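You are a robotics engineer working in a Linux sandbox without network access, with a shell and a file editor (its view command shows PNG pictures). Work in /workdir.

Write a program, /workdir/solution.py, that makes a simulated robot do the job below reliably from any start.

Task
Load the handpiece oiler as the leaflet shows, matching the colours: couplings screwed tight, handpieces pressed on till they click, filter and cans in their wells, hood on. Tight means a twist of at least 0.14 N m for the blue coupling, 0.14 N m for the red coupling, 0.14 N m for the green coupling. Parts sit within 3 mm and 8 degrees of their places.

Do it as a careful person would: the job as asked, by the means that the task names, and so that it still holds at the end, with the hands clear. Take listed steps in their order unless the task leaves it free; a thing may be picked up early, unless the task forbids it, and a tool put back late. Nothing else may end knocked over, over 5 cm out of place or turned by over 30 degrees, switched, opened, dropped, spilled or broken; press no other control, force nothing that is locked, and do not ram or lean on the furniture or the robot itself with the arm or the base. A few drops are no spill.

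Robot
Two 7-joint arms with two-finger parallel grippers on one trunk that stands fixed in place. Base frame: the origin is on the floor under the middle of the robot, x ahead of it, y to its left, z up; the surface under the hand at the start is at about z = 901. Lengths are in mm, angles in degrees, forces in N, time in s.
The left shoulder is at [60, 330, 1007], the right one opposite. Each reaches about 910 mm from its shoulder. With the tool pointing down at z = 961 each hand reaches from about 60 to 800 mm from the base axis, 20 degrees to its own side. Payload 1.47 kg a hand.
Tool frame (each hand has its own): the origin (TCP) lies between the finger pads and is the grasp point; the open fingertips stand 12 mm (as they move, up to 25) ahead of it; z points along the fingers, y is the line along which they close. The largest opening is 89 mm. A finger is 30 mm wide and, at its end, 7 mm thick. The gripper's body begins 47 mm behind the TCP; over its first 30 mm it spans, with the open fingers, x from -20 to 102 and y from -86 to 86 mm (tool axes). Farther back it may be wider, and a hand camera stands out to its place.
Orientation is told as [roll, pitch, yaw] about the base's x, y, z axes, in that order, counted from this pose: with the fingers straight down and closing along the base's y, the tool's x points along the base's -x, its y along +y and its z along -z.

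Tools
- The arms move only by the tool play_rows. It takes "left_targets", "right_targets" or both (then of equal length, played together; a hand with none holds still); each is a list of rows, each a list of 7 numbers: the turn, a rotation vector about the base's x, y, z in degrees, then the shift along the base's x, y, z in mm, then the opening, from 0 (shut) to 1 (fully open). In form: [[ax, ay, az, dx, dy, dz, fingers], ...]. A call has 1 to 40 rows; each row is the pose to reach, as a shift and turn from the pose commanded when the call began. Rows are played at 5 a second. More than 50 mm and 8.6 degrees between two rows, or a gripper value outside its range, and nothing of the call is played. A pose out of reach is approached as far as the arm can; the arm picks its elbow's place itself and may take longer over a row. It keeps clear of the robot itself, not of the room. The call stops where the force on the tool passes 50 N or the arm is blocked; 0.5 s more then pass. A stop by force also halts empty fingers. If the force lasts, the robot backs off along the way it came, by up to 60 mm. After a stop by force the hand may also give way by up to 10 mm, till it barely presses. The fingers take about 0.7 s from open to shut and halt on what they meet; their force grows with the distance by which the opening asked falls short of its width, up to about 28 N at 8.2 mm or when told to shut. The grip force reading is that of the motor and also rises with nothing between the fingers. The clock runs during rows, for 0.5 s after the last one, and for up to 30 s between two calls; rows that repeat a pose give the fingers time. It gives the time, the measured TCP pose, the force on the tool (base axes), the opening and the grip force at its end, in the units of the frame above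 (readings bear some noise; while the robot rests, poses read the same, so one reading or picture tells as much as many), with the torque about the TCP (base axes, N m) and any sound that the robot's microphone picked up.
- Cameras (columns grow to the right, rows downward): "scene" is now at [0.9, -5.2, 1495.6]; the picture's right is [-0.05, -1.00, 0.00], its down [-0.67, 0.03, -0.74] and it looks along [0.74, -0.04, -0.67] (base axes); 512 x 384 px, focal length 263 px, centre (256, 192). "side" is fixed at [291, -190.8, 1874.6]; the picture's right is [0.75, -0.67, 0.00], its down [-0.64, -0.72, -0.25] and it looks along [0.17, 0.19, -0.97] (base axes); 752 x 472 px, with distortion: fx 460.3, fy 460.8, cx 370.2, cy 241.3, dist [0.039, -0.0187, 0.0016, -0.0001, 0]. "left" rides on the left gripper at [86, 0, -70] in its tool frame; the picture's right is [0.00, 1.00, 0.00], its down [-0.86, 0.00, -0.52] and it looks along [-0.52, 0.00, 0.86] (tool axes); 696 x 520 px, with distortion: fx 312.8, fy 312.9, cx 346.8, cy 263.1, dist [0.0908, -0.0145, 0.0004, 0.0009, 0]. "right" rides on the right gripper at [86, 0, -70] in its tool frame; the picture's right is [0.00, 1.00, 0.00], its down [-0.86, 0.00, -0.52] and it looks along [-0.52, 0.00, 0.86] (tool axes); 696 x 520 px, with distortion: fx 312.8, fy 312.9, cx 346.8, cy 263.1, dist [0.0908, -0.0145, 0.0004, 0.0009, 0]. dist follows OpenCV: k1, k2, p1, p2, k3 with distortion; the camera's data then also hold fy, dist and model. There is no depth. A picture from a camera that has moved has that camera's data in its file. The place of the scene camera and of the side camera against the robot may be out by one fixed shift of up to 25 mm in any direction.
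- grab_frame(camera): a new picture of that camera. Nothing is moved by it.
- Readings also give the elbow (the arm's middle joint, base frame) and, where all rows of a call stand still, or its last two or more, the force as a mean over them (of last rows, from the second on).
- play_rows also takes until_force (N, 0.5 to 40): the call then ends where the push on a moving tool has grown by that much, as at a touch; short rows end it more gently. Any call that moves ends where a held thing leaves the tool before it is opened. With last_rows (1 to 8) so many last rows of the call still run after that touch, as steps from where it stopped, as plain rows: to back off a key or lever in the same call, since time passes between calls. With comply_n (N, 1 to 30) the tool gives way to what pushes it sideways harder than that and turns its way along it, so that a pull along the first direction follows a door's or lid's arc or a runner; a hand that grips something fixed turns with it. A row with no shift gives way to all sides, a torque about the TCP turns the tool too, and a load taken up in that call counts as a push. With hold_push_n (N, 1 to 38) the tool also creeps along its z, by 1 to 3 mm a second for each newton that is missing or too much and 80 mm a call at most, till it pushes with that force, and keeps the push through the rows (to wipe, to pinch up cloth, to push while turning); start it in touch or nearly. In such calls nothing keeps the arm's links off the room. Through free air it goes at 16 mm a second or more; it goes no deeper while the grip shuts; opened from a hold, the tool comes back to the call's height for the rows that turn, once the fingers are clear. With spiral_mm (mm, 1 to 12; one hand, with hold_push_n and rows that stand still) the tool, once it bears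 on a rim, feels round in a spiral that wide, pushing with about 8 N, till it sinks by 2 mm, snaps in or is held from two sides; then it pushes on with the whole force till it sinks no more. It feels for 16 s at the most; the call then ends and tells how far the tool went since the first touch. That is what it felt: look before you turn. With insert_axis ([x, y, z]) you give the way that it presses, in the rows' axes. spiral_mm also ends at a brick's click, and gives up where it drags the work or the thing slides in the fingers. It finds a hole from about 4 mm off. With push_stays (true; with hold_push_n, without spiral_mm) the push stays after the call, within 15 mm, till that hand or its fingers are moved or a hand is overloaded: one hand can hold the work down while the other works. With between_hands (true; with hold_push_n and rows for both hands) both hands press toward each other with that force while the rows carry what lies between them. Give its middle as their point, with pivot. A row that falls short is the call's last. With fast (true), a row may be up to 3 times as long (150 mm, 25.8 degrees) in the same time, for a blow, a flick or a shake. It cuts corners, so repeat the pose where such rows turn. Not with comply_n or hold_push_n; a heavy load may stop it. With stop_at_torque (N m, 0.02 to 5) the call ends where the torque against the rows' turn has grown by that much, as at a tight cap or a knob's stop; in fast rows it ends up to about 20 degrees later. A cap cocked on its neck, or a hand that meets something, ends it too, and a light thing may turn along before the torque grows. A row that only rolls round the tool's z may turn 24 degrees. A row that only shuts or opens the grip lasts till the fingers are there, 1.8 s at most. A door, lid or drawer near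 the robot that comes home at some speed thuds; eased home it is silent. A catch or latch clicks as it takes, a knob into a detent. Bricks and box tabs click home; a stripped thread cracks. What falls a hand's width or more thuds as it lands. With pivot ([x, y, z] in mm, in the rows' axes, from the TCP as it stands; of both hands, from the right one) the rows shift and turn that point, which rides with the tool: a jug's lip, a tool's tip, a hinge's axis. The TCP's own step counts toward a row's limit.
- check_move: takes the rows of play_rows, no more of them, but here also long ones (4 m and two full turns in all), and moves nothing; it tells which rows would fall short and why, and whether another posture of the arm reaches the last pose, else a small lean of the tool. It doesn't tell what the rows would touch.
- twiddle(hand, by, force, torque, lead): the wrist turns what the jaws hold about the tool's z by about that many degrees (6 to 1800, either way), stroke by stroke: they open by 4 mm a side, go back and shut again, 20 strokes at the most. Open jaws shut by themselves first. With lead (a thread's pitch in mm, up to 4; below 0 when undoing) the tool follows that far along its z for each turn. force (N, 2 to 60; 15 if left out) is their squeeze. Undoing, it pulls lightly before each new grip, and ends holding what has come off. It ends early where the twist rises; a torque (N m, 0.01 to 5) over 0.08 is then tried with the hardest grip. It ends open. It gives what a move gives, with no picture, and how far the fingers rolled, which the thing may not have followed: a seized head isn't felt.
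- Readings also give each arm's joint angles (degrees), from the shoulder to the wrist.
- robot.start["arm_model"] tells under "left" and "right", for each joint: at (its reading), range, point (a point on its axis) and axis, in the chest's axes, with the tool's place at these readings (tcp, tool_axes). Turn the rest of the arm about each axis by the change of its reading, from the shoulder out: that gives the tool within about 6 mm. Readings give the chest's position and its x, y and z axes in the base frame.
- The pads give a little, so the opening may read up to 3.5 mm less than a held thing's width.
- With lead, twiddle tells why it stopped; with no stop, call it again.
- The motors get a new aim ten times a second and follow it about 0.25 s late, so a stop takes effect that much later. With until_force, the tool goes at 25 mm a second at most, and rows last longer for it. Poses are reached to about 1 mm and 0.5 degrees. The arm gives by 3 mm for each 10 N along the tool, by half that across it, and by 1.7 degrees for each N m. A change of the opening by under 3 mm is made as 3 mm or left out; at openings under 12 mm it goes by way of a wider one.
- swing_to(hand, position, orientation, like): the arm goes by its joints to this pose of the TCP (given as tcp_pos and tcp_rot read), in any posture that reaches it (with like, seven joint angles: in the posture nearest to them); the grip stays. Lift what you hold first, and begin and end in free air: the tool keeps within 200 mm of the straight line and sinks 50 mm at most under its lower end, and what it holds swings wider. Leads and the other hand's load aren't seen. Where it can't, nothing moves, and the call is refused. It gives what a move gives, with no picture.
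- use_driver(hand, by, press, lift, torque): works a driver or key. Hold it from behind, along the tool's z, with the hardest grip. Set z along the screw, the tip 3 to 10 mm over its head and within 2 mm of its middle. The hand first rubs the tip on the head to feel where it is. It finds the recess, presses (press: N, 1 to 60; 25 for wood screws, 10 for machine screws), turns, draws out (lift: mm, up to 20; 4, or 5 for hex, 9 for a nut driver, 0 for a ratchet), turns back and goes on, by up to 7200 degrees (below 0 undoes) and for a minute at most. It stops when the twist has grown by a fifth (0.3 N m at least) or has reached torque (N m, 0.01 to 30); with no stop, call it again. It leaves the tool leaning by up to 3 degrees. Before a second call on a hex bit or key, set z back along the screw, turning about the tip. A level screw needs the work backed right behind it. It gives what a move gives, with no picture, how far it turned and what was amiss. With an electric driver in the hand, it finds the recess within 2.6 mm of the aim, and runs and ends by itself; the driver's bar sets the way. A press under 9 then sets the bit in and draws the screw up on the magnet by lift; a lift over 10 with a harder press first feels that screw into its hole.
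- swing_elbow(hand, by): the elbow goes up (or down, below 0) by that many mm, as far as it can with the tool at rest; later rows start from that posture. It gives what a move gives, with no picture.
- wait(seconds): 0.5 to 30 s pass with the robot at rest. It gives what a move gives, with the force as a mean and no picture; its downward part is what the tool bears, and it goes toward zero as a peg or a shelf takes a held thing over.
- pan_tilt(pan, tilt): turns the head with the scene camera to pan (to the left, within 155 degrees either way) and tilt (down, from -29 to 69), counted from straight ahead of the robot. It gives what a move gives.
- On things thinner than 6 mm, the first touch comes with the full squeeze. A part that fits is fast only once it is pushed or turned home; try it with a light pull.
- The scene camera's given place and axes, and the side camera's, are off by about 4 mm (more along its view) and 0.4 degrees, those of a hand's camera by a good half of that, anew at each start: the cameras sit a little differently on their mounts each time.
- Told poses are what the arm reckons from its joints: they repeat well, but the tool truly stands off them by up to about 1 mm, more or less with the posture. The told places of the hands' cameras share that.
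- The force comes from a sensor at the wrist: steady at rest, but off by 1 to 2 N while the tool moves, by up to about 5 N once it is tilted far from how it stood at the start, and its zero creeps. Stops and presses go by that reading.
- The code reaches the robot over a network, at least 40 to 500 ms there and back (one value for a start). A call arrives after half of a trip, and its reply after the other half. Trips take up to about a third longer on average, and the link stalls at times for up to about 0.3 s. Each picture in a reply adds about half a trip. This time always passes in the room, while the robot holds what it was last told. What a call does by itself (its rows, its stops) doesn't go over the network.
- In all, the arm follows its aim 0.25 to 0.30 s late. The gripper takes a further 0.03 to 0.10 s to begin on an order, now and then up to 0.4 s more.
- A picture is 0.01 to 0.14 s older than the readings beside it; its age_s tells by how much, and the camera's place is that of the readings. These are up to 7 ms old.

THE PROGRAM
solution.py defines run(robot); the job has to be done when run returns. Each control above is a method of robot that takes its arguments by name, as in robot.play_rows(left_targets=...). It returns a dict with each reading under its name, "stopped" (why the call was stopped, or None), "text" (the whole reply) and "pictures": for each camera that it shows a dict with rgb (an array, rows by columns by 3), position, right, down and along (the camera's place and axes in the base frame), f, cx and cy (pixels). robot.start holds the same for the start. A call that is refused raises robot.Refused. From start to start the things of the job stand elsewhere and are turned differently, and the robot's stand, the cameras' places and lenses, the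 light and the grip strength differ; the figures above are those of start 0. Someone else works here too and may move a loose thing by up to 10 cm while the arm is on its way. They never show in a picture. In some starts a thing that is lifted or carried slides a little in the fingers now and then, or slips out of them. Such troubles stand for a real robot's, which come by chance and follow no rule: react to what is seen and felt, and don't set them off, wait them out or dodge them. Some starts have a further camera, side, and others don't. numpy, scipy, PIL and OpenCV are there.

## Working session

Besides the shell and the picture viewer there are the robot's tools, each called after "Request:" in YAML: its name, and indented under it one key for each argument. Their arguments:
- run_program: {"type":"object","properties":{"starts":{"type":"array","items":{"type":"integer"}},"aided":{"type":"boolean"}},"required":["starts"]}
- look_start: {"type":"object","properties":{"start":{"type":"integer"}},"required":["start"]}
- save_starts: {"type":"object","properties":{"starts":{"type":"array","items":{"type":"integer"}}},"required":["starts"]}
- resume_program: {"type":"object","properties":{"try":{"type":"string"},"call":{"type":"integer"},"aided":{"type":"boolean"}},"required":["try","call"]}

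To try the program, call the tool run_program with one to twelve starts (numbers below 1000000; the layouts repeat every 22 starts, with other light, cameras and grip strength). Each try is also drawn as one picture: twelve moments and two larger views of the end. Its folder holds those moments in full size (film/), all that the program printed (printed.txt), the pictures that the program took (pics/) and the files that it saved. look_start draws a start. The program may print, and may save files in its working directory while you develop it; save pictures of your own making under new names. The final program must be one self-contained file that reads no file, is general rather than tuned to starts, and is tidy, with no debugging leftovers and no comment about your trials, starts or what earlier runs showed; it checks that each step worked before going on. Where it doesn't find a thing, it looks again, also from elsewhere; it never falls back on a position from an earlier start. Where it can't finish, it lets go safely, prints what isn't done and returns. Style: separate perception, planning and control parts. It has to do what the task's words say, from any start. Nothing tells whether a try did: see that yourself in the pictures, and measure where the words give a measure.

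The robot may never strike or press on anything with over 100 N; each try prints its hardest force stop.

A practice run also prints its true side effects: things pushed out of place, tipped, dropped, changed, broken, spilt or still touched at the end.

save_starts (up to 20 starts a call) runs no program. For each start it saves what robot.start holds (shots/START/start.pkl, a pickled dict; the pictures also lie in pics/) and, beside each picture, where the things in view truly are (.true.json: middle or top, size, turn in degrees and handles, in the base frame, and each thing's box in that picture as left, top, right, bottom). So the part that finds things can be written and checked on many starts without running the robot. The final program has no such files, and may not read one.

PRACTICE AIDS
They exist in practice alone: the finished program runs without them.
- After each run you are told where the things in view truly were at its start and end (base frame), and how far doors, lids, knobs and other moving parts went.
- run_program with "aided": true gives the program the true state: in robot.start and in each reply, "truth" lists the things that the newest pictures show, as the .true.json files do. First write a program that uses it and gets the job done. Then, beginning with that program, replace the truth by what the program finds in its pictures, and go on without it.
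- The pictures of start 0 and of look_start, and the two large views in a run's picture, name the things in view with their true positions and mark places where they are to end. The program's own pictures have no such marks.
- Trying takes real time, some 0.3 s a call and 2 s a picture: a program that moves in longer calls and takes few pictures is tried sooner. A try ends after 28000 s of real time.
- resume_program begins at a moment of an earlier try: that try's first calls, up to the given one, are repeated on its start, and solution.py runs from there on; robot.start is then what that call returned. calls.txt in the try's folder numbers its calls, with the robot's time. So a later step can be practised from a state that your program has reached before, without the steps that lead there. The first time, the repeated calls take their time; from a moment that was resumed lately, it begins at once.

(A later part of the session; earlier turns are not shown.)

```bash
cd /workdir && cat src/r_control.py src/b_shapes.py
```

```text
# ======================================================================================
# Control
# ======================================================================================

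class Trouble(Exception):
    """A step didn't work out."""


class Refusal(Trouble):
    """The robot refused a call and didn't move."""


class NoWay(Trouble):
    """No free way to a pose was found, and nothing was moved."""


class Link:
    """The robot's controls and the latest readings that they gave."""

    def __init__(self, robot):
        self.robot, self.readings = robot, robot.start
        self.clicked = False  # since a part was last taken

    def call(self, control, **arguments):
        try:
            self.readings = getattr(self.robot, control)(**arguments)
        except self.robot.Refused as refusal:
            raise Refusal(f"{control} was refused: {refusal}") from refusal
        self.clicked |= any(sound in str(self.readings.get("heard")) for sound in ("snap", "click"))
        return self.readings

    def picture(self, camera):
        return self.robot.grab_frame(camera=camera)["pictures"][camera]


class Hand:
    """One arm with its gripper, its camera and what it holds."""

    def __init__(self, link, side):
        start = link.readings
        self.link, self.side = link, side
        self.outward = 1 if side == "left" else -1
        self.arm = Arm(start["arm_model"][side], Pose(start["chest position"], np.transpose(start["chest axes"])))
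        self.home = Pose([300, 520 * self.outward, 1200], tool_down(35 * self.outward, 10))
        self.aim, self.opening = self.pose, self.gap  # what was last commanded
        self.mount, self.told_mount = NOMINAL_MOUNT, None
        self.load = self.load_in_tool = None

    def read(self, name):
        return np.array(self.link.readings[f"{self.side}_{name}"], float)

    @property
    def pose(self):
        return Pose(self.read("tcp_pos"), tool_axes(self.read("tcp_rot")))

    @property
    def joints(self):
        return self.read("joint angles")

    @property
    def gap(self):
        return float(self.read("finger_gap"))

    @property
    def force(self):
        return self.read("force")

    def as_thing(self):
        return arm_as_thing(self.arm, self.joints, self.pose, self.gap)

    def clouds(self):
        return hand_clouds(round(self.gap)) + (part_clouds(self.load, self.load_in_tool) if self.load else [])

    def _call(self, control, **arguments):
        reply = self.link.call(control, **arguments)
        self.aim = self.pose
        if self.load:
            part = self.load
            part.pose = self.pose @ self.load_in_tool
            if self.gap < 3:
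                self.load, part.pose, part.lost = None, None, True
                raise Trouble(f"the {part.name} slipped out of the fingers")
        return reply

    def _play(self, poses, **options):
        rows = [[*turn_of(pose.R @ self.aim.R.T), *(pose.p - self.aim.p), min(self.opening / WIDEST_GAP, 1)]
                for pose in poses]
        return self._call("play_rows", **{f"{self.side}_targets": np.array(rows).tolist()}, **options)

    def move(self, goal, step=15.0, **options):
        """Goes straight to a pose by so many mm a row; False if the move was stopped on the way."""
        start = self.aim
        way = goal.p - start.p
        count = int(np.clip(np.ceil(max(norm(way) / step, start.angle_to(goal) / 4)), 1, 40))
        stopped = self._play([start.towards(goal, (k + 1) / count) for k in range(count)], **options)["stopped"]
        reached = start.towards(goal, np.clip((self.pose.p - start.p) @ way / (way @ way + 1e-9), 0, 1)) if stopped else goal
        if norm(reached.p - self.pose.p) < 4:
            self.aim = reached
        return not stopped and self.aim is goal

    def draw_back(self, height, **options):
        """Goes up and backward to a height."""
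        back = UP - self.aim.z
        self.move(self.aim.shifted(back * max(height - self.aim.p[2], 0) / back[2]), **options)

    def swing(self, goal, joints, splits=2):
        """Goes to a pose by the joints; where the robot refuses that, in halves, and at last by rows along that way."""
        start = self.joints
        try:
            reply = self._call("swing_to", hand=self.side, position=goal.p.tolist(),
                               orientation=tool_angles(goal.R).tolist(), like=np.asarray(joints).tolist())
        except Refusal:
            if splits:
                self.swing(self.arm.pose((start + joints) / 2), (start + joints) / 2, splits - 1)
                return self.swing(goal, joints, splits - 1)
            way = np.linspace(start, joints, min(int(np.abs(joints - start).sum() / 3) + 3, 40))
            reply = self._play([self.arm.pose(q) for q in way[1:-1]] + [goal])
        if reply["stopped"] or norm(self.pose.p - goal.p) > 5:
            raise Trouble(f"the {self.side} arm fell short of its goal ({reply['stopped']})")
        self.aim = goal

    def set_opening(self, opening):
        if abs(opening - self.opening) > 1:
            aim, self.opening = self.aim, opening
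            self._play([aim, aim])
            self.aim = aim

    def grip(self, part, width):
        self.set_opening(0)
        if not -6 < self.gap - width < 4:
            raise Trouble(f"the fingers shut to {self.gap:.0f} mm, not to the {width:.0f} mm of the {part.name}")
        self.link.clicked = False
        self.load, self.load_in_tool = part, self.pose.inv() @ part.pose
        self.load_in_tool.p[1] -= self.pose.local(part.pose.at(part.height / 2 * UP))[1]

    def let_go(self, opening):
        self.load = None
        self.set_opening(opening)

    def nudge(self, shift):
        """Shifts the hand from what was last commanded, also against a force."""
        self._play([self.aim.shifted(shift)] * 2)

    def ease_off(self, free_force):
        """Rises until the hand feels little more than it did in free air."""
        for _ in range(4):
            push = (self.force - free_force)[2]
            if push > 2.5:
                self.nudge(0.6 * push * UP)

    def press(self, most):
        """Presses down harder and harder until something clicks, keeping the fingertips from pushing sideways."""
        tips, free_force = fingertip(0) * UP, self.force
        start = self.pose.at(tips)
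        for _ in range(25):
            push, drift = self.force - free_force, self.pose.at(tips) - start
            if self.link.clicked or push[2] > most or norm(drift) > 7:
                break
            self.nudge(level(push / 8 - drift) - 2.5 * UP)
        self.ease_off(free_force)

    def feel_for_hole(self, radius, force):
        """Presses the load down and rubs it round in a spiral until it sinks."""
        self._play([self.aim] * 2, hold_push_n=force, spiral_mm=radius, insert_axis=[0, 0, -1])

    def roll(self, degrees):
        """Turns about the fingers' own direction."""
        poses = [self.aim.turned(a * self.aim.z) for a in np.linspace(0, degrees, int(abs(degrees) / 20) + 2)[1:]]
        if not self._play(poses)["stopped"]:
            self.aim = poses[-1]

    def screw(self, by, torque):
        """Turns what lies between the fingers clockwise, stroke by stroke; True if the torque was reached."""
        reply = self._call("twiddle", hand=self.side, by=by, force=20, torque=torque, lead=1.5)
        self.opening = self.gap
        why = reply["stopped"] or ""
        if why and "torque asked" not in why:
            raise Trouble(f"the screwing stopped: {why}")
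        return bool(why)

    def look(self):
        """A picture from the hand's camera, taken at rest."""
        self.link.call("wait", seconds=0.5)
        view = View(self.link.picture(self.side))
        self.told_mount = self.told_mount or self.pose.inv() @ view.told
        view.ride_on(view.told @ self.told_mount.inv(), self.mount, self.gap)
        return view

    def calibrate(self, views):
        """Finds the camera's true mount from views with open fingers, and corrects them by it."""
        mount, misfit = find_mount(views)
        self.mount = mount if misfit < 0.6 else self.told_mount
        for view in views:
            view.ride_on(view.told @ self.told_mount.inv(), self.mount, self.gap)


# ======================================================================================
# The shapes of the things (at scale 1; the scale is measured on the oiler) and of the hand
# ======================================================================================

@dataclass(frozen=True, eq=False)
class Round:
    """A cylinder or cone about the z axis of a frame."""
    colour: str
    low: float
    high: float
    radius: float
    top_radius: float = 0.0
    frame: Pose = Pose()

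    def scaled(self, s):
        return type(self)(self.colour, s * self.low, s * self.high, s * self.radius, s * self.top_radius,
                          Pose(s * self.frame.p, self.frame.R))

    @property
    def middle(self):
        return self.frame.at((self.low + self.high) / 2 * UP)

    @property
    def bounds(self):
        r = max(self.radius, self.top_radius)
        return (-r, -r, self.low), (r, r, self.high)

    def radius_at(self, z):
        return np.interp(z, [self.low, self.high], [self.radius, self.top_radius]) if self.top_radius else self.radius

    def ring(self, z, count):
        a = np.linspace(0, 2 * np.pi, count, endpoint=False)
        r = self.radius_at(z)
        return self.frame.at(np.column_stack([r * np.cos(a), r * np.sin(a), np.full(count, z)]))

    def corners(self, count=48):
        return np.vstack([self.ring(self.low, count), self.ring(self.high, count)])

    def skin(self, spacing=12.0):
        """Points all over the surface."""
        levels = np.linspace(self.low, self.high, int((self.high - self.low) / spacing) + 2)
        return np.vstack([self.ring(z, 12) for z in levels])

    def distance(self, points):
        p = self.frame.local(points)
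        out = np.hypot(p[..., 0], p[..., 1]) - self.radius_at(p[..., 2])
        over = np.abs(p[..., 2] - (self.high + self.low) / 2) - (self.high - self.low) / 2
        return np.hypot(np.maximum(out, 0), np.maximum(over, 0)) + np.minimum(np.maximum(out, over), 0)


class Band(Round):
    """A cylinder about a thing's own axis whose ends are covered, so that only its side shows its colour."""


def rod(colour, start, end, radius, end_radius=0.0):
    along = np.subtract(end, start)
    return Round(colour, 0, norm(along), radius, end_radius, Pose(start, axes_along(along)))


@dataclass(frozen=True, eq=False)
class Box:
    colour: str
    low: tuple
    high: tuple
    frame = Pose()

    def scaled(self, s):
        return Box(self.colour, tuple(s * v for v in self.low), tuple(s * v for v in self.high))

    @property
    def middle(self):
        return np.add(self.low, self.high) / 2

    @property
    def bounds(self):
        return self.low, self.high

    def corners(self, count=None):
        return np.array(list(itertools.product(*zip(self.low, self.high))), float)

    def skin(self, spacing=12.0):
        """Points all over the surface."""
        lines = [np.linspace(a, b, int((b - a) / spacing) + 2) for a, b in zip(self.low, self.high)]
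        points = np.array(list(itertools.product(*lines)))
        return points[self.distance(points) > -1e-6]

    def distance(self, points):
        x, y, z = np.moveaxis(np.abs(points - self.middle) - np.subtract(self.high, self.low) / 2, -1, 0)
        outside = np.sqrt(np.maximum(x, 0) ** 2 + np.maximum(y, 0) ** 2 + np.maximum(z, 0) ** 2)
        return outside + np.minimum(np.maximum(np.maximum(x, y), z), 0)


@dataclass(eq=False)
class Thing:
    """A rigid thing made of convex solids."""
    name: str
    solids: list
    pose: Pose = None
    margin: float = 1.5  # how much farther than usual the robot keeps off it

    def distance(self, points):
        local = self.pose.local(points)
        return np.min([s.distance(local) for s in self.solids], 0)


@dataclass(eq=False)
class Part(Thing):
    """A thing to be loaded. Its frame has the origin in the middle of its foot and z upward."""
    kind: str = ""
    seat: Pose = None           # where it belongs, in the oiler's frame
    entry: float = 0.0          # how high over the seat its foot meets the stud, spigot or rim that guides it
    rest: float = 0.0           # how high over the seat it stays until it is screwed or pressed home
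    width: float = 0.0          # between the fingers
    shank: tuple = ()           # the stretch of its axis that the fingers may hold
    finger_heights: tuple = ()  # heights over its foot down to which the fingers may reach
    lost: bool = True           # not seen at its pose, which then only tells where it last was
    done: bool = False

    @property
    def key(self):
        """The solid by whose colour the part is known."""
        return self.solids[0]

    @property
    def colour(self):
        return self.key.colour

    @property
    def marks(self):
        return [s for s in self.solids if s.colour == self.colour]

    @property
    def height(self):
        return max(s.corners(8)[:, 2].max() for s in self.solids)

    @property
    def centre(self):
        return self.pose.at(np.mean([s.middle for s in self.marks], 0))


# The oiler's frame: origin under its middle on the board, x toward the wells, y to the left.
STUD_X, WELL_X, DECK_Z, PLATE_Z = -38.0, 52.0, 38.0, 45.1
STUD_Y = {"blue": 58.0, "red": 0.0, "green": -58.0}
WELL_Y = {"yellow": 64.0, "teal": 0.0, "purple": -64.0}
STUD_HEIGHT, COLLAR_HEIGHT, CAN_WELL_DEPTH, FILTER_WELL_DEPTH = 10.0, 16.0, 24.2, 17.3
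BOARD_THICKNESS, PEG_BASE, LEAFLET_LEAN, LEAFLET_WIDTH = 7.7, 4.0, 20.0, 400.0
STUDS = {colour: Pose([STUD_X, y, PLATE_Z]) for colour, y in STUD_Y.items()}
WELLS = {colour: Pose([WELL_X, y, DECK_Z]) for colour, y in WELL_Y.items()}
OILER_MARKS = ([Round(colour, -0.01, 0, 17.85, 0, stud) for colour, stud in STUDS.items()]
               + [Round(colour, 0, CAN_WELL_DEPTH, 26.7, 0, WELLS[colour]) for colour in ("yellow", "purple")]
               + [Round("teal", 0, FILTER_WELL_DEPTH, 19.3, 0, WELLS["teal"])])
OILER_BODY = ([Box("white", (-88, -102, 0), (88, 102, DECK_Z)), Box("steel", (-65, -87, DECK_Z), (-11, 87, PLATE_Z))]
              + [Round("steel", 0, STUD_HEIGHT, 4, 0, stud) for stud in STUDS.values()])
CROWN = np.array([3.5, 0.0, 96.0])  # the highest point of a handpiece's head


def make_parts(scale):
    """The loose parts in the leaflet's order."""
    def part(name, kind, seat, solids, entry, rest, width, shank, finger_heights):
        return Part(name, [s.scaled(scale) for s in solids], kind=kind, seat=Pose(scale * seat.p), entry=scale * entry,
                    rest=rest, width=scale * width, shank=scale * np.array(shank),
                    finger_heights=scale * np.array(finger_heights))

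    def coupling(colour):
        solids = [Round(colour, 0, COLLAR_HEIGHT, 12.8), Round("steel", COLLAR_HEIGHT, 35, 4.8)]
        return part(f"{colour} coupling", "coupling", STUDS[colour], solids, entry=STUD_HEIGHT, rest=3.5,
                    width=25.8, shank=(0, COLLAR_HEIGHT), finger_heights=(-6.5, -1.5, 2.2, 10))

    def handpiece(colour):
        solids = [Band(colour, 4, 15, 10), Round("steel", 0, 4, 10), Round("steel", 15, 38, 10),
                  Round("steel", 38, 57, 10, 8.2), Round("steel", 57, 67, 8.2, 6.6),
                  rod("steel", (0, 0, 67), (7, 0, 88), 5.7, 4.1), rod("steel", (1.7, 0, 93), (15, 0, 89), 4.1, 3.7)]
        return part(f"{colour} handpiece", "handpiece", STUDS[colour].shifted(COLLAR_HEIGHT * UP), solids, entry=19,
                    rest=1.7, width=20, shank=(0, 44), finger_heights=(12, 20, 27, 33))

    def can(name, colour):
        solids = [Band(colour, 4, 42.5, 22.6), Band(colour, 78, 95, 22.6), Round("white", 42.5, 78, 22.6),
                  Round("steel", 0, 4, 22.4), Round("steel", 95, 104, 22.4, 20.3), Round("steel", 104, 110, 20.3, 12),
                  Round("steel", 110, 115, 12)]
        return part(name, "can", WELLS[colour], solids, entry=CAN_WELL_DEPTH, rest=0, width=44.8, shank=(0, 95),
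                    finger_heights=(38, 52, 66, 78))

    mist_filter = part("mist filter", "filter", WELLS["teal"],
                       [Round("teal", 44, 55.6, 14.9), Round("cream", 6, 44, 14.4), Round("black", 0, 6, 15)],
                       entry=FILTER_WELL_DEPTH, rest=0, width=30, shank=(0, 56), finger_heights=(14, 24, 33, 42))
    hood = part("splash hood", "hood", Pose([STUD_X, 0, DECK_Z]),
                [Box("teal", (-7, -23.2, 130.5), (7, 23.2, 148.3)), Box("smoky", (-30, -90, 0), (30, 90, 131))],
                entry=PLATE_Z - DECK_Z, rest=0, width=47, shank=(131, 149), finger_heights=(133.5,))
    return ([coupling(c) for c in STUDS] + [handpiece(c) for c in STUDS]
            + [mist_filter, can("cleaner can", "purple"), can("oil can", "yellow"), hood])


WIDEST_GAP, PAD_HALF_WIDTH, PAD_LENGTH = 88.8, 14.6, 37.0
PALM = [Box("white", (-27, -51, -85), (27, 51, -47)), Box("white", (-38, -50, -150), (38, 50, -85)),
        Box("black", (-54, -17, -118), (-30, 17, -80)), rod("black", (101, 0, -91), (85, 0, -68), 16),
        rod("black", (36, 0, -123), (86, 0, -91), 8), Round("white", -178, -150, 54), Round("white", -285, -178, 40)]


def fingertip(gap):
    """How far the fingertips stand ahead of the TCP: they swing on links of 55 mm."""
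    return np.sqrt(55.0 ** 2 - (gap / 2 - 8.94) ** 2) - 30.04


def finger_boxes(gap):
    """The two fingers, and then their knuckles and links, in the tool frame."""
    y, z = gap / 2, fingertip(gap)
    one_side = [((-15, y, z - 39), (15, y + 8, z)), ((-12, y - 4, z - 54), (12, y + 19, z - 39)),
                ((-12, y - 12, z - 70), (12, y + 34, z - 51)), ((-8, y + 10, z - 95), (8, min(y + 50, 86), z - 63))]
    return [box for a, b in one_side
            for box in (Box("black", a, b), Box("black", (a[0], -b[1], a[2]), (b[0], -a[1], b[2])))]
```

```bash
cd /workdir && cat dev/harness.py dev/v_find.py dev/t_perc.py dev/rec.py dev/tr.sh dev/f.sh dev/ed.py; ls; ls runs 2>/dev/null | tail -15
```

```text
# ---------------------------------------------------------------- dev harness (not in the final program)
import pickle as _pk, time as _time, traceback as _tb, functools as _ft
np.set_printoptions(precision=1, suppress=True, linewidth=200)
_print = print
_T = {}; _J = []; _N = [0]; _REC = []
def _log(*a):
    with open('log.txt', 'a') as f: _print(*a, file=f)
def print(*a):
    _log('!!', _N[0], *a)
    import sys as _s
    if _s.exc_info()[1] is not None and not isinstance(_s.exc_info()[1], Trouble): _log('!! CRASH', _tb.format_exc()[-900:])
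def _upd(r):
    for t in r.get('truth') or []:
        if 'size' in t: _T[t['name'].replace('-ringed', '')] = dict(t, n=_N[0])
def _pp(p): return None if p is None else (p.p.copy(), p.R.copy())
def _state():
    j = _J[0]; r = j.room
    d = dict(n=_N[0], truth=dict(_T), readings={k: v for k, v in j.hands['left'].link.readings.items() if k not in ('pictures', 'text', 'truth')},
             hands={s: dict(mount=_pp(h.mount), told=_pp(h.told_mount), load=h.load and h.load.name, lit=_pp(h.load_in_tool), aim=_pp(h.aim), opening=h.opening) for s, h in j.hands.items()})
    if r:
        d.update(oiler=_pp(r.oiler.pose), scale=r.scale, parts={p.name: (_pp(p.pose), p.done, p.lost) for p in r.parts},
                 fixed=[(t.name, _pp(t.pose), t.margin, [(type(s).__name__, s.colour, s.low, s.high) + ((s.radius,) if isinstance(s, Round) else ()) for s in t.solids]) for t in r.fixed if t.name != 'oiler'])
    return d
def _rec(kind, **k):
    with open('rec.pkl', 'ab') as f: _pk.dump(dict(_state(), kind=kind, **k), f)
_call0, _pic0 = Link.call, Link.picture
def _call(self, control, **a):
    h = a.get('hand') or ('left' if 'left_targets' in a else 'right')
    _N[0] += 1
    try: r = _call0(self, control, **a)
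    except Trouble as e: _log(_N[0], 'REFUSED', e, np.array(a.get('position', 0)), np.array(a.get('like', 0))); _N[0] -= 0; raise
    _upd(r)
    if control != 'wait' or r.get('heard'):
        o = {k: v for k, v in a.items() if k not in ('hand', 'position', 'orientation', 'like') and not k.endswith('targets')}
        x = {k: v for k, v in r.items() if not k.startswith(('left', 'right', 'chest', 'head', 'time', 'text', 'stopped', 'truth', 'pictures'))}
        rows = a.get(h + '_targets')
        _log(_N[0], '%.0f' % r['time'], h[0], control[:5], np.array(rows[-1][3:6]) if rows else '', o or '', 'at', r[h + '_tcp_pos'], r[h + '_tcp_rot'],
             *(('F', r[h + '_force'], r[h + '_wrist_torque']) if control != 'swing_to' else ('q', np.round(r[h + '_joint angles']).astype(int))), 'gap', r[h + '_finger_gap'], (r['stopped'] or '')[:110], x or '')
    return r
def _pic(self, camera):
    _N[0] += 1
    r = self.robot.grab_frame(camera=camera); _upd(r); _log(_N[0], 'PIC', camera)
    p = dict(r['pictures'][camera]); p['n'] = _N[0]
    _rec('pic', cam=camera)
    return p
Link.call, Link.picture = _call, _pic
_vi = View.__init__
def _vinit(self, p): _vi(self, p); self.n = p.get('n')
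View.__init__ = _vinit
_ji = Job.__init__
def _jinit(self, robot): _J[:] = [self]; _ji(self, robot); _upd(robot.start); _rec('init', model=robot.start['arm_model'])
Job.__init__ = _jinit
def _cmp(part, pose):
    if pose is None: return 'None'
    r = _J[0].room; t = _T.get(part.name)
    c = np.vstack([pose.at(s.corners(24)) for s in part.solids]); l = np.vstack([s.corners(24) for s in part.solids])
    mid = pose.at((l.min(0) + l.max(0)) / 2)
    s = 'foot %s tilt %.1f az %.0f yaw %.1f' % (pose.p, angle_between(pose.z, UP), azimuth(pose.z), azimuth(pose.x))
    if norm(level(pose.p - r.seat_of(part).p)) < 20: s += ' seatoff %s' % r.seat_of(part).local(pose.p)
    if t: s += ' | TRUE(%d) err %s tilt %s yaw %.0f' % (t['n'], mid - t['centre'], t['tilt'], wrap(t['yaw'] + 90))
    return s
def _wrapf(owner, name, say):
    f = owner[name] if isinstance(owner, dict) else getattr(owner, name)
    def g(*a, **k):
        t0 = _time.process_time(); pre = say(None, *a, **k) if getattr(say, 'pre', 0) else None
        r = f(*a, **k); m = say([r], *a, **k)
        if m: _log('   ', name, m, '(%.1fs)' % (_time.process_time() - t0))
        return r
    if isinstance(owner, dict): owner[name] = g
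    else: setattr(owner, name, g)
def _pre(f): f.pre = 1; return f
def _hs(h): return 'None' if not h else '%s lean %d cam %d open %d' % (h.side[0], angle_between(h.pose.z, -UP), azimuth(h.pose.x), h.opening)
_G = globals()
_wrapf(Room, 'find', _pre(lambda r, self, part, views, *a: _rec('find', part=part.name, views=[(v.n, _pp(v.camera)) for v in views]) if r is None else '%s %s' % (part.name, _cmp(part, r[0]))))
_wrapf(_G, 'find_held', _pre(lambda r, sights, part, tool, *a: _rec('held', part=part.name, views=[(s.view.n, _pp(s.view.camera)) for s in sights], tool=_pp(tool)) if r is None else
       '%s sure %.2f slid %s %.1f %s' % (part.name, r[0][1], tool.R.T @ (r[0][0].p - part.pose.p), angle_between(r[0][0].z, part.pose.z), _cmp(part, r[0][0]))))
def _anch(r, sight, oiler):
    view = sight.view
    if r is None: view.before = view.camera; return
    return 'pic %s %s shift %s' % (view.n, r[0], (view.camera @ view.before.inv()).at(oiler.pose.at([0, 0, 50])) - oiler.pose.at([0, 0, 50]))
_wrapf(_G, 'anchor', _pre(_anch))
_wrapf(_G, 'find_oiler', lambda r, *a: str(r[0] and (r[0][0].p, round(azimuth(r[0][0].x), 1), round(r[0][1], 3))))
_wrapf(_G, 'find_mount', lambda r, *a: '%s %.2f' % (r[0][0].p, r[0][1]))
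_wrapf(_G, 'find_seated', lambda r, *a: 'sure %.2f' % r[0][1])
_wrapf(_G, 'find_part', lambda r, *a: 'sure %.2f' % r[0][1] if r[0][1] < .6 else '')
_wrapf(_G, 'find_surroundings', lambda r, *a: str([(t.name, t.pose.p.round(), np.round(t.solids[0].low), np.round(t.solids[0].high)) for t in r[0]]).replace('array', ''))
_wrapf(_G, 'route', lambda r, arm, a, b, *x: '' if r[0] else (_rec('route', a=a, b=b, y=arm.shoulder[1]), 'NONE %s %s' % (a, b))[1])
_wrapf(_G, 'viewpoints', lambda r, *a: '' if r[0] else 'NONE')
_wrapf(Room, 'moved', lambda r, *a: r[0] and str([p.name for p in r[0]]))
_wrapf(Room, 'shift_of', _pre(lambda r, self, part, views: _rec('shift', part=part.name, views=[(v.n, _pp(v.camera)) for v in views]) if r is None else '%s %s' % (r[0], _cmp(part, part.pose.shifted(0 if r[0] is None else r[0])))))
_wrapf(Planner, 'next_move', _pre(lambda r, self, part, *a: _rec('plan', part=part.name) if r is None else 'NONE' if not r[0] else '%s: %s -> %s seat %s merit %.1f' % (r[0].part.name, _hs(r[0].take), _hs(r[0].leave), r[0].to_seat, r[0].merit)))
_wrapf(Job, 'load', _pre(lambda r, self, part: (_rec('load', part=part.name), _log('======', _N[0], part.name))[0] if r is None else 'DONE ' + part.name))
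_run = run
def run(robot):
    t0 = _time.time()
    try: _run(robot)
    except BaseException: _log('!! CRASH', _tb.format_exc()[-900:])
    j = _J[0]
    print('calls', _N[0], 'sim %.0f s' % j.hands['left'].link.readings['time'], 'real %.0f s' % (_time.time() - t0), 'cpu %.0f' % _time.process_time(), 'done', j.room and sum(p.done for p in j.room.parts))
import sys; sys.path[:0]=['/workdir/dev']
from t_held import *
ims=[]
for a in sys.argv[2:]:
    run,n,name=a.split(':'); r=Run(run); e=[x for x in r.of('find',name) if x['n']<=int(n)][-1]; room=r.room(e); p=room.P[e['part']]; t=e['truth'][p.name]
    V=r.views(e); pose=room.find(p,V,SURE); S=room.sights(V,p); old=p.pose
    print(a,e['n'],'lost',p.lost,'old',old and (mid(p,old)-t['centre'],refine_part(S,p,old)[1].round(2)),'fit',pose and (mid(p,pose)-t['centre'],round(angle_between(pose.z,UP))),t['tilt'],[ (k.view.camera.p-t['centre']).round() for k in S][:4])
    c=old.at(p.key.middle) if old and norm(mid(p,old)-t['centre'])<15 else np.array(t['centre'])
    S=[k for k in S if (k.view.project(c)>0).all() and (k.view.project(c)<k.view.size).all()]
    for k in S[:4]: ims.append(crop(k.view,c,float(sys.argv[1]),330,[(x,[visible_outline(k,x,so,opaque(p))[0] for so in coloured(p)],c) for x,c in((old,(0,255,0)),(pose,(0,0,255))) if x]))
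sheet(ims,4)
import os; os.environ['OMP_NUM_THREADS']='1'
import sys; sys.path[:0]=['/workdir/dev']
from rec import *
from multiprocessing import Pool
cv2.setNumThreads(1)
S=[]
fp=lib.find_part
def spy(*a,**k):
    r=fp(*a,**k); S.append(r[1]); return r
lib.find_part=spy
def err(part,t):
    if part.lost: return None
    l=np.vstack([s.corners(24) for s in part.solids]); d=part.pose.at((l.min(0)+l.max(0))/2)-t['centre']
    tilt=angle_between(part.pose.z,UP)-t['tilt']; yaw=0
    if part.kind in('handpiece','hood') and t['tilt']<30: yaw=wrap(azimuth(part.pose.x)-t['yaw']-90,360 if part.kind=='handpiece' else 180)
    return d,tilt,yaw
def one(d):
    r=Run(d); F=r.of('find'); e=F[0]; room=r.room(e); views=r.views(e,True); out=[]; st=[]
    sure={}
    f0=room.find
    def f(part,v,l):
        S.clear(); x=f0(part,v,l); sure[part.name]=S[-1] if x else max(S); return x
    room.find=f
    room.update(room.lost(),views)
    def rep(tag,p,t,lim):
        x=err(p,t); s=sure[p.name]
        st.append((tag,p.kind,s,*( (norm(x[0][:2]),x[0][2],x[1],x[2]) if x else (np.nan,)*4)))
        if not x: out.append('%s %s LOST %.2f'%(tag,p.name,s))
        elif norm(x[0])>lim or abs(x[1])>6 or abs(x[2])>lim+2 or s<0.5: out.append('%s %s %s t%.0f y%.0f s%.2f'%(tag,p.name,*x,s))
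    for p in room.parts:
        if p.name in e['truth']: rep('S',p,e['truth'][p.name],5)
    if hasattr(room,'add_pegs'): room.add_pegs()
    if '013' in d or 'look' in open(d+'/log.txt').read(300):
      for e2 in F:
        if e2['n']==e['n']: continue
        p=room.P[e2['part']]; t=e2['truth'][p.name]; old=e2['parts'][p.name][0]
        if old is None or norm(old[0][:2]-t['centre'][:2])>70: continue
        v=r.views(e2,True)
        g=room.moved(v)
        for x in g: x.lost=False; out.append('recheck %s @%d'%(x.name,e2['n']))
        room.update([p],v); rep('C%d'%e2['n'],p,t,2.5)
    return os.path.basename(d),out,st
if __name__=='__main__':
    D=[d for a in sys.argv[1:] for d in sorted(glob.glob('/workdir/runs/'+a))]; A=[]
    with Pool(2) as pool:
        for n,out,st in pool.imap(one,D): print(n,'; '.join(out)); A+=st
    for tag in 'SC':
        for k in('coupling','handpiece','filter','can','hood'):
            a=np.array([s[2:] for s in A if s[0][0]==tag and s[1]==k])
            if len(a): print(tag,k,len(a),'lost',np.isnan(a[:,1]).sum(),'sure',np.round(np.percentile(a[:,0],[5,50])*100),'xy',np.nanpercentile(a[:,1],[50,90]),'z',np.nanpercentile(a[:,2],[10,50,90]),'yaw',np.nanpercentile(np.abs(a[:,4]),[50,90]))
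import sys,pickle,glob,json,os
sys.path[:0]=['/workdir/tmp']
import lib
from lib import *
np.set_printoptions(precision=1,suppress=True,linewidth=190)
def P(x): return None if x is None else Pose(*x)
class Run:
    def __init__(s,name):
        s.dir=name if name.startswith('/') else sorted(glob.glob(f'/workdir/runs/{name}'))[-1]; s.R=[]
        with open(s.dir+'/rec.pkl','rb') as f:
            while True:
                try: s.R.append(pickle.load(f))
                except EOFError: break
        s.start=int(s.dir.split('start')[1])
        d=pickle.load(open('/workdir/shots/0/start.pkl','rb')); r=s.R[0]['readings']
        model=s.R[0].get('model') or d['arm_model']
        s.arms={h:Arm(model[h],Pose(r['chest position'],np.array(r['chest axes']).T)) for h in('left','right')}
        s.files=sorted(f for f in glob.glob(s.dir+'/pics/*.png') if not os.path.basename(f).startswith('000'))
        s.files.sort(key=lambda f:int(os.path.basename(f).split('_')[0]))
        pics=s.of('pic'); s.pic={e['n']:(e,f) for e,f in zip(pics,s.files[-len(pics):])} if len(s.files)>=len(pics) else {e['n']:(e,f) for e,f in zip(pics,s.files)}
    def of(s,kind,part=None): return [e for e in s.R if e['kind']==kind and (part is None or part in e.get('part',''))]
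    def at(s,n,kind=None): return [e for e in s.R if e['n']<=n and kind in(None,e['kind'])][-1]
    def view(s,n,cam=None):
        e,f=s.pic[n]; p=json.load(open(f[:-4]+'.json')); p['rgb']=cv2.imread(f)[:,:,::-1].copy()
        v=View(p); h=s.R[-1]['hands'][e['cam']]; v.raw=p['rgb']; v.n=n; v.tool=v.told@P(h['told']).inv(); v.side=e['cam']
        v.ride_on(v.tool,P(h['mount']),e['readings'][e['cam']+'_finger_gap'])
        if cam is not None: v.camera=P(cam)
        return v
    def views(s,e,raw=False): return [s.view(n,None if raw else c) for n,c in e['views']]
    def room(s,e):
        r=Room.__new__(Room); r.scale=e['scale']
        r.oiler=Thing('oiler',[x.scaled(r.scale) for x in OILER_MARKS+OILER_BODY],P(e['oiler']),margin=0)
        F=[Thing(n,[getattr(lib,x[0])(*x[1:]) for x in S],P(p),m) for n,p,m,S in e['fixed']]
        r.table,r.board=F[:2]; r.fixed=F[:2]+[r.oiler]+F[2:]; r.parts=make_parts(r.scale)
        r.mistaken=[]
        for p in r.parts: x=e['parts'][p.name]; p.pose,p.done=P(x[0]),x[1]; p.lost=x[2] if len(x)>2 else p.pose is None
        r.P={p.name:p for p in r.parts}
        return r
    def tool(s,e,h): return Pose(e['readings'][h+'_tcp_pos'],tool_axes(e['readings'][h+'_tcp_rot']))
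    def q(s,e,h): return np.array(e['readings'][h+'_joint angles'])
    def armthing(s,e,h): return arm_as_thing(s.arms[h],s.q(e,h),s.tool(e,h),e['readings'][h+'_finger_gap'])
def crop(v,centre,mm,px=360,draw=(),gain=1.0):
    """draw: (pose, solids, bgr)"""
    c=v.project(centre); r=mm*v.focal[0]/v.camera.local(centre)[2]; k=px/(2*r)
    up=unit(v.project(centre+UP*5)-c) if angle_between(v.camera.p-centre,UP)>20 else np.array([0,-1.])
    A=k*np.array([[-up[1],up[0]],[-up[0],-up[1]]]); M=np.column_stack([A,px/2-A@c])
    im=cv2.warpAffine(np.clip(v.raw[:,:,::-1]*gain,0,255).astype(np.uint8),M,(px,px),flags=cv2.INTER_CUBIC)
    for pose,solids,col in draw:
        for so in solids:
            pts=outline(v,pose,so,2.5)[0] if not isinstance(so,np.ndarray) else so
            for q in v.project(pose.at(pts))@A.T+M[:,2]: cv2.circle(im,tuple(np.round(q*8).astype(int)),6,col,-1,cv2.LINE_AA,3)
    cv2.putText(im,str(v.n),(3,14),0,.5,(0,0,255),1); return im
def sheet(ims,cols,f='/workdir/tmp/m.png'):
    ims=list(ims)
    while len(ims)%cols: ims.append(np.zeros_like(ims[0]))
    cv2.imwrite(f,np.vstack([np.hstack(ims[i:i+cols]) for i in range(0,len(ims),cols)]))
#!/bin/sh
for d in /workdir/runs/$1; do echo "== $(basename $d): $(grep -E '^!!' $d/log.txt | grep -v CRASH | sed 's/^!! //; s/Trouble: the //' | cut -c1-100 | tr '\n' '|')"; grep -A30 CRASH $d/log.txt | grep -E "Error" | grep -v "too much"; done
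#!/bin/sh
awk -v a=$2 -v b=$3 '{ if ($1+0>0) n=$1+0; if (n>=a && n<=b) print }' /workdir/runs/$1/log.txt | grep -v "PIC\|anchor\|play_ \[0. 0. 0.\]  at.*gap 8[89]" | { if [ -z "$4" ]; then grep -v " swing .*gap [0-9.]*  $"; else cat; fi; } | sed -E 's/stopped in row.*/STOP/; s/\{.until_force.: ([0-9]+).0\}/uf\1/; s/\{.hold_push.*-1\]\}/SPIRAL/; s/, / /g; s/  +/ /g; s/\[ /[/g; s/ \([0-9.]+s\)$//; s/(at \[[^]]*\]) \[[^]]*\]/\1/; s/(F \[[^]]*\]) \[[^]]*\]/\1/; s/the (left|right) tool went since the first touch//' | cut -c1-200
def sub(f,old,new,count=1):
    p='/workdir/src/'+f if '/' not in f else f; s=open(p).read()
    assert old in s,(f,old[:70]); open(p,'w').write(s.replace(old,new) if count==0 else s.replace(old,new,count))
def between(f,a,b,new):
    p='/workdir/src/'+f if '/' not in f else f; s=open(p).read()
    i=s.index(a); j=s.index(b,i+1) if b else len(s); open(p,'w').write(s[:i]+new+s[j:])
dev
pics
runs
shots
solution.py
src
start0
tmp
016_start27
016_start3
016_start30
017_start46
017_start47
017_start53
017_start55
017_start56
017_start57
017_start58
017_start59
017_start62
017_start63
017_start64
017_start66
```

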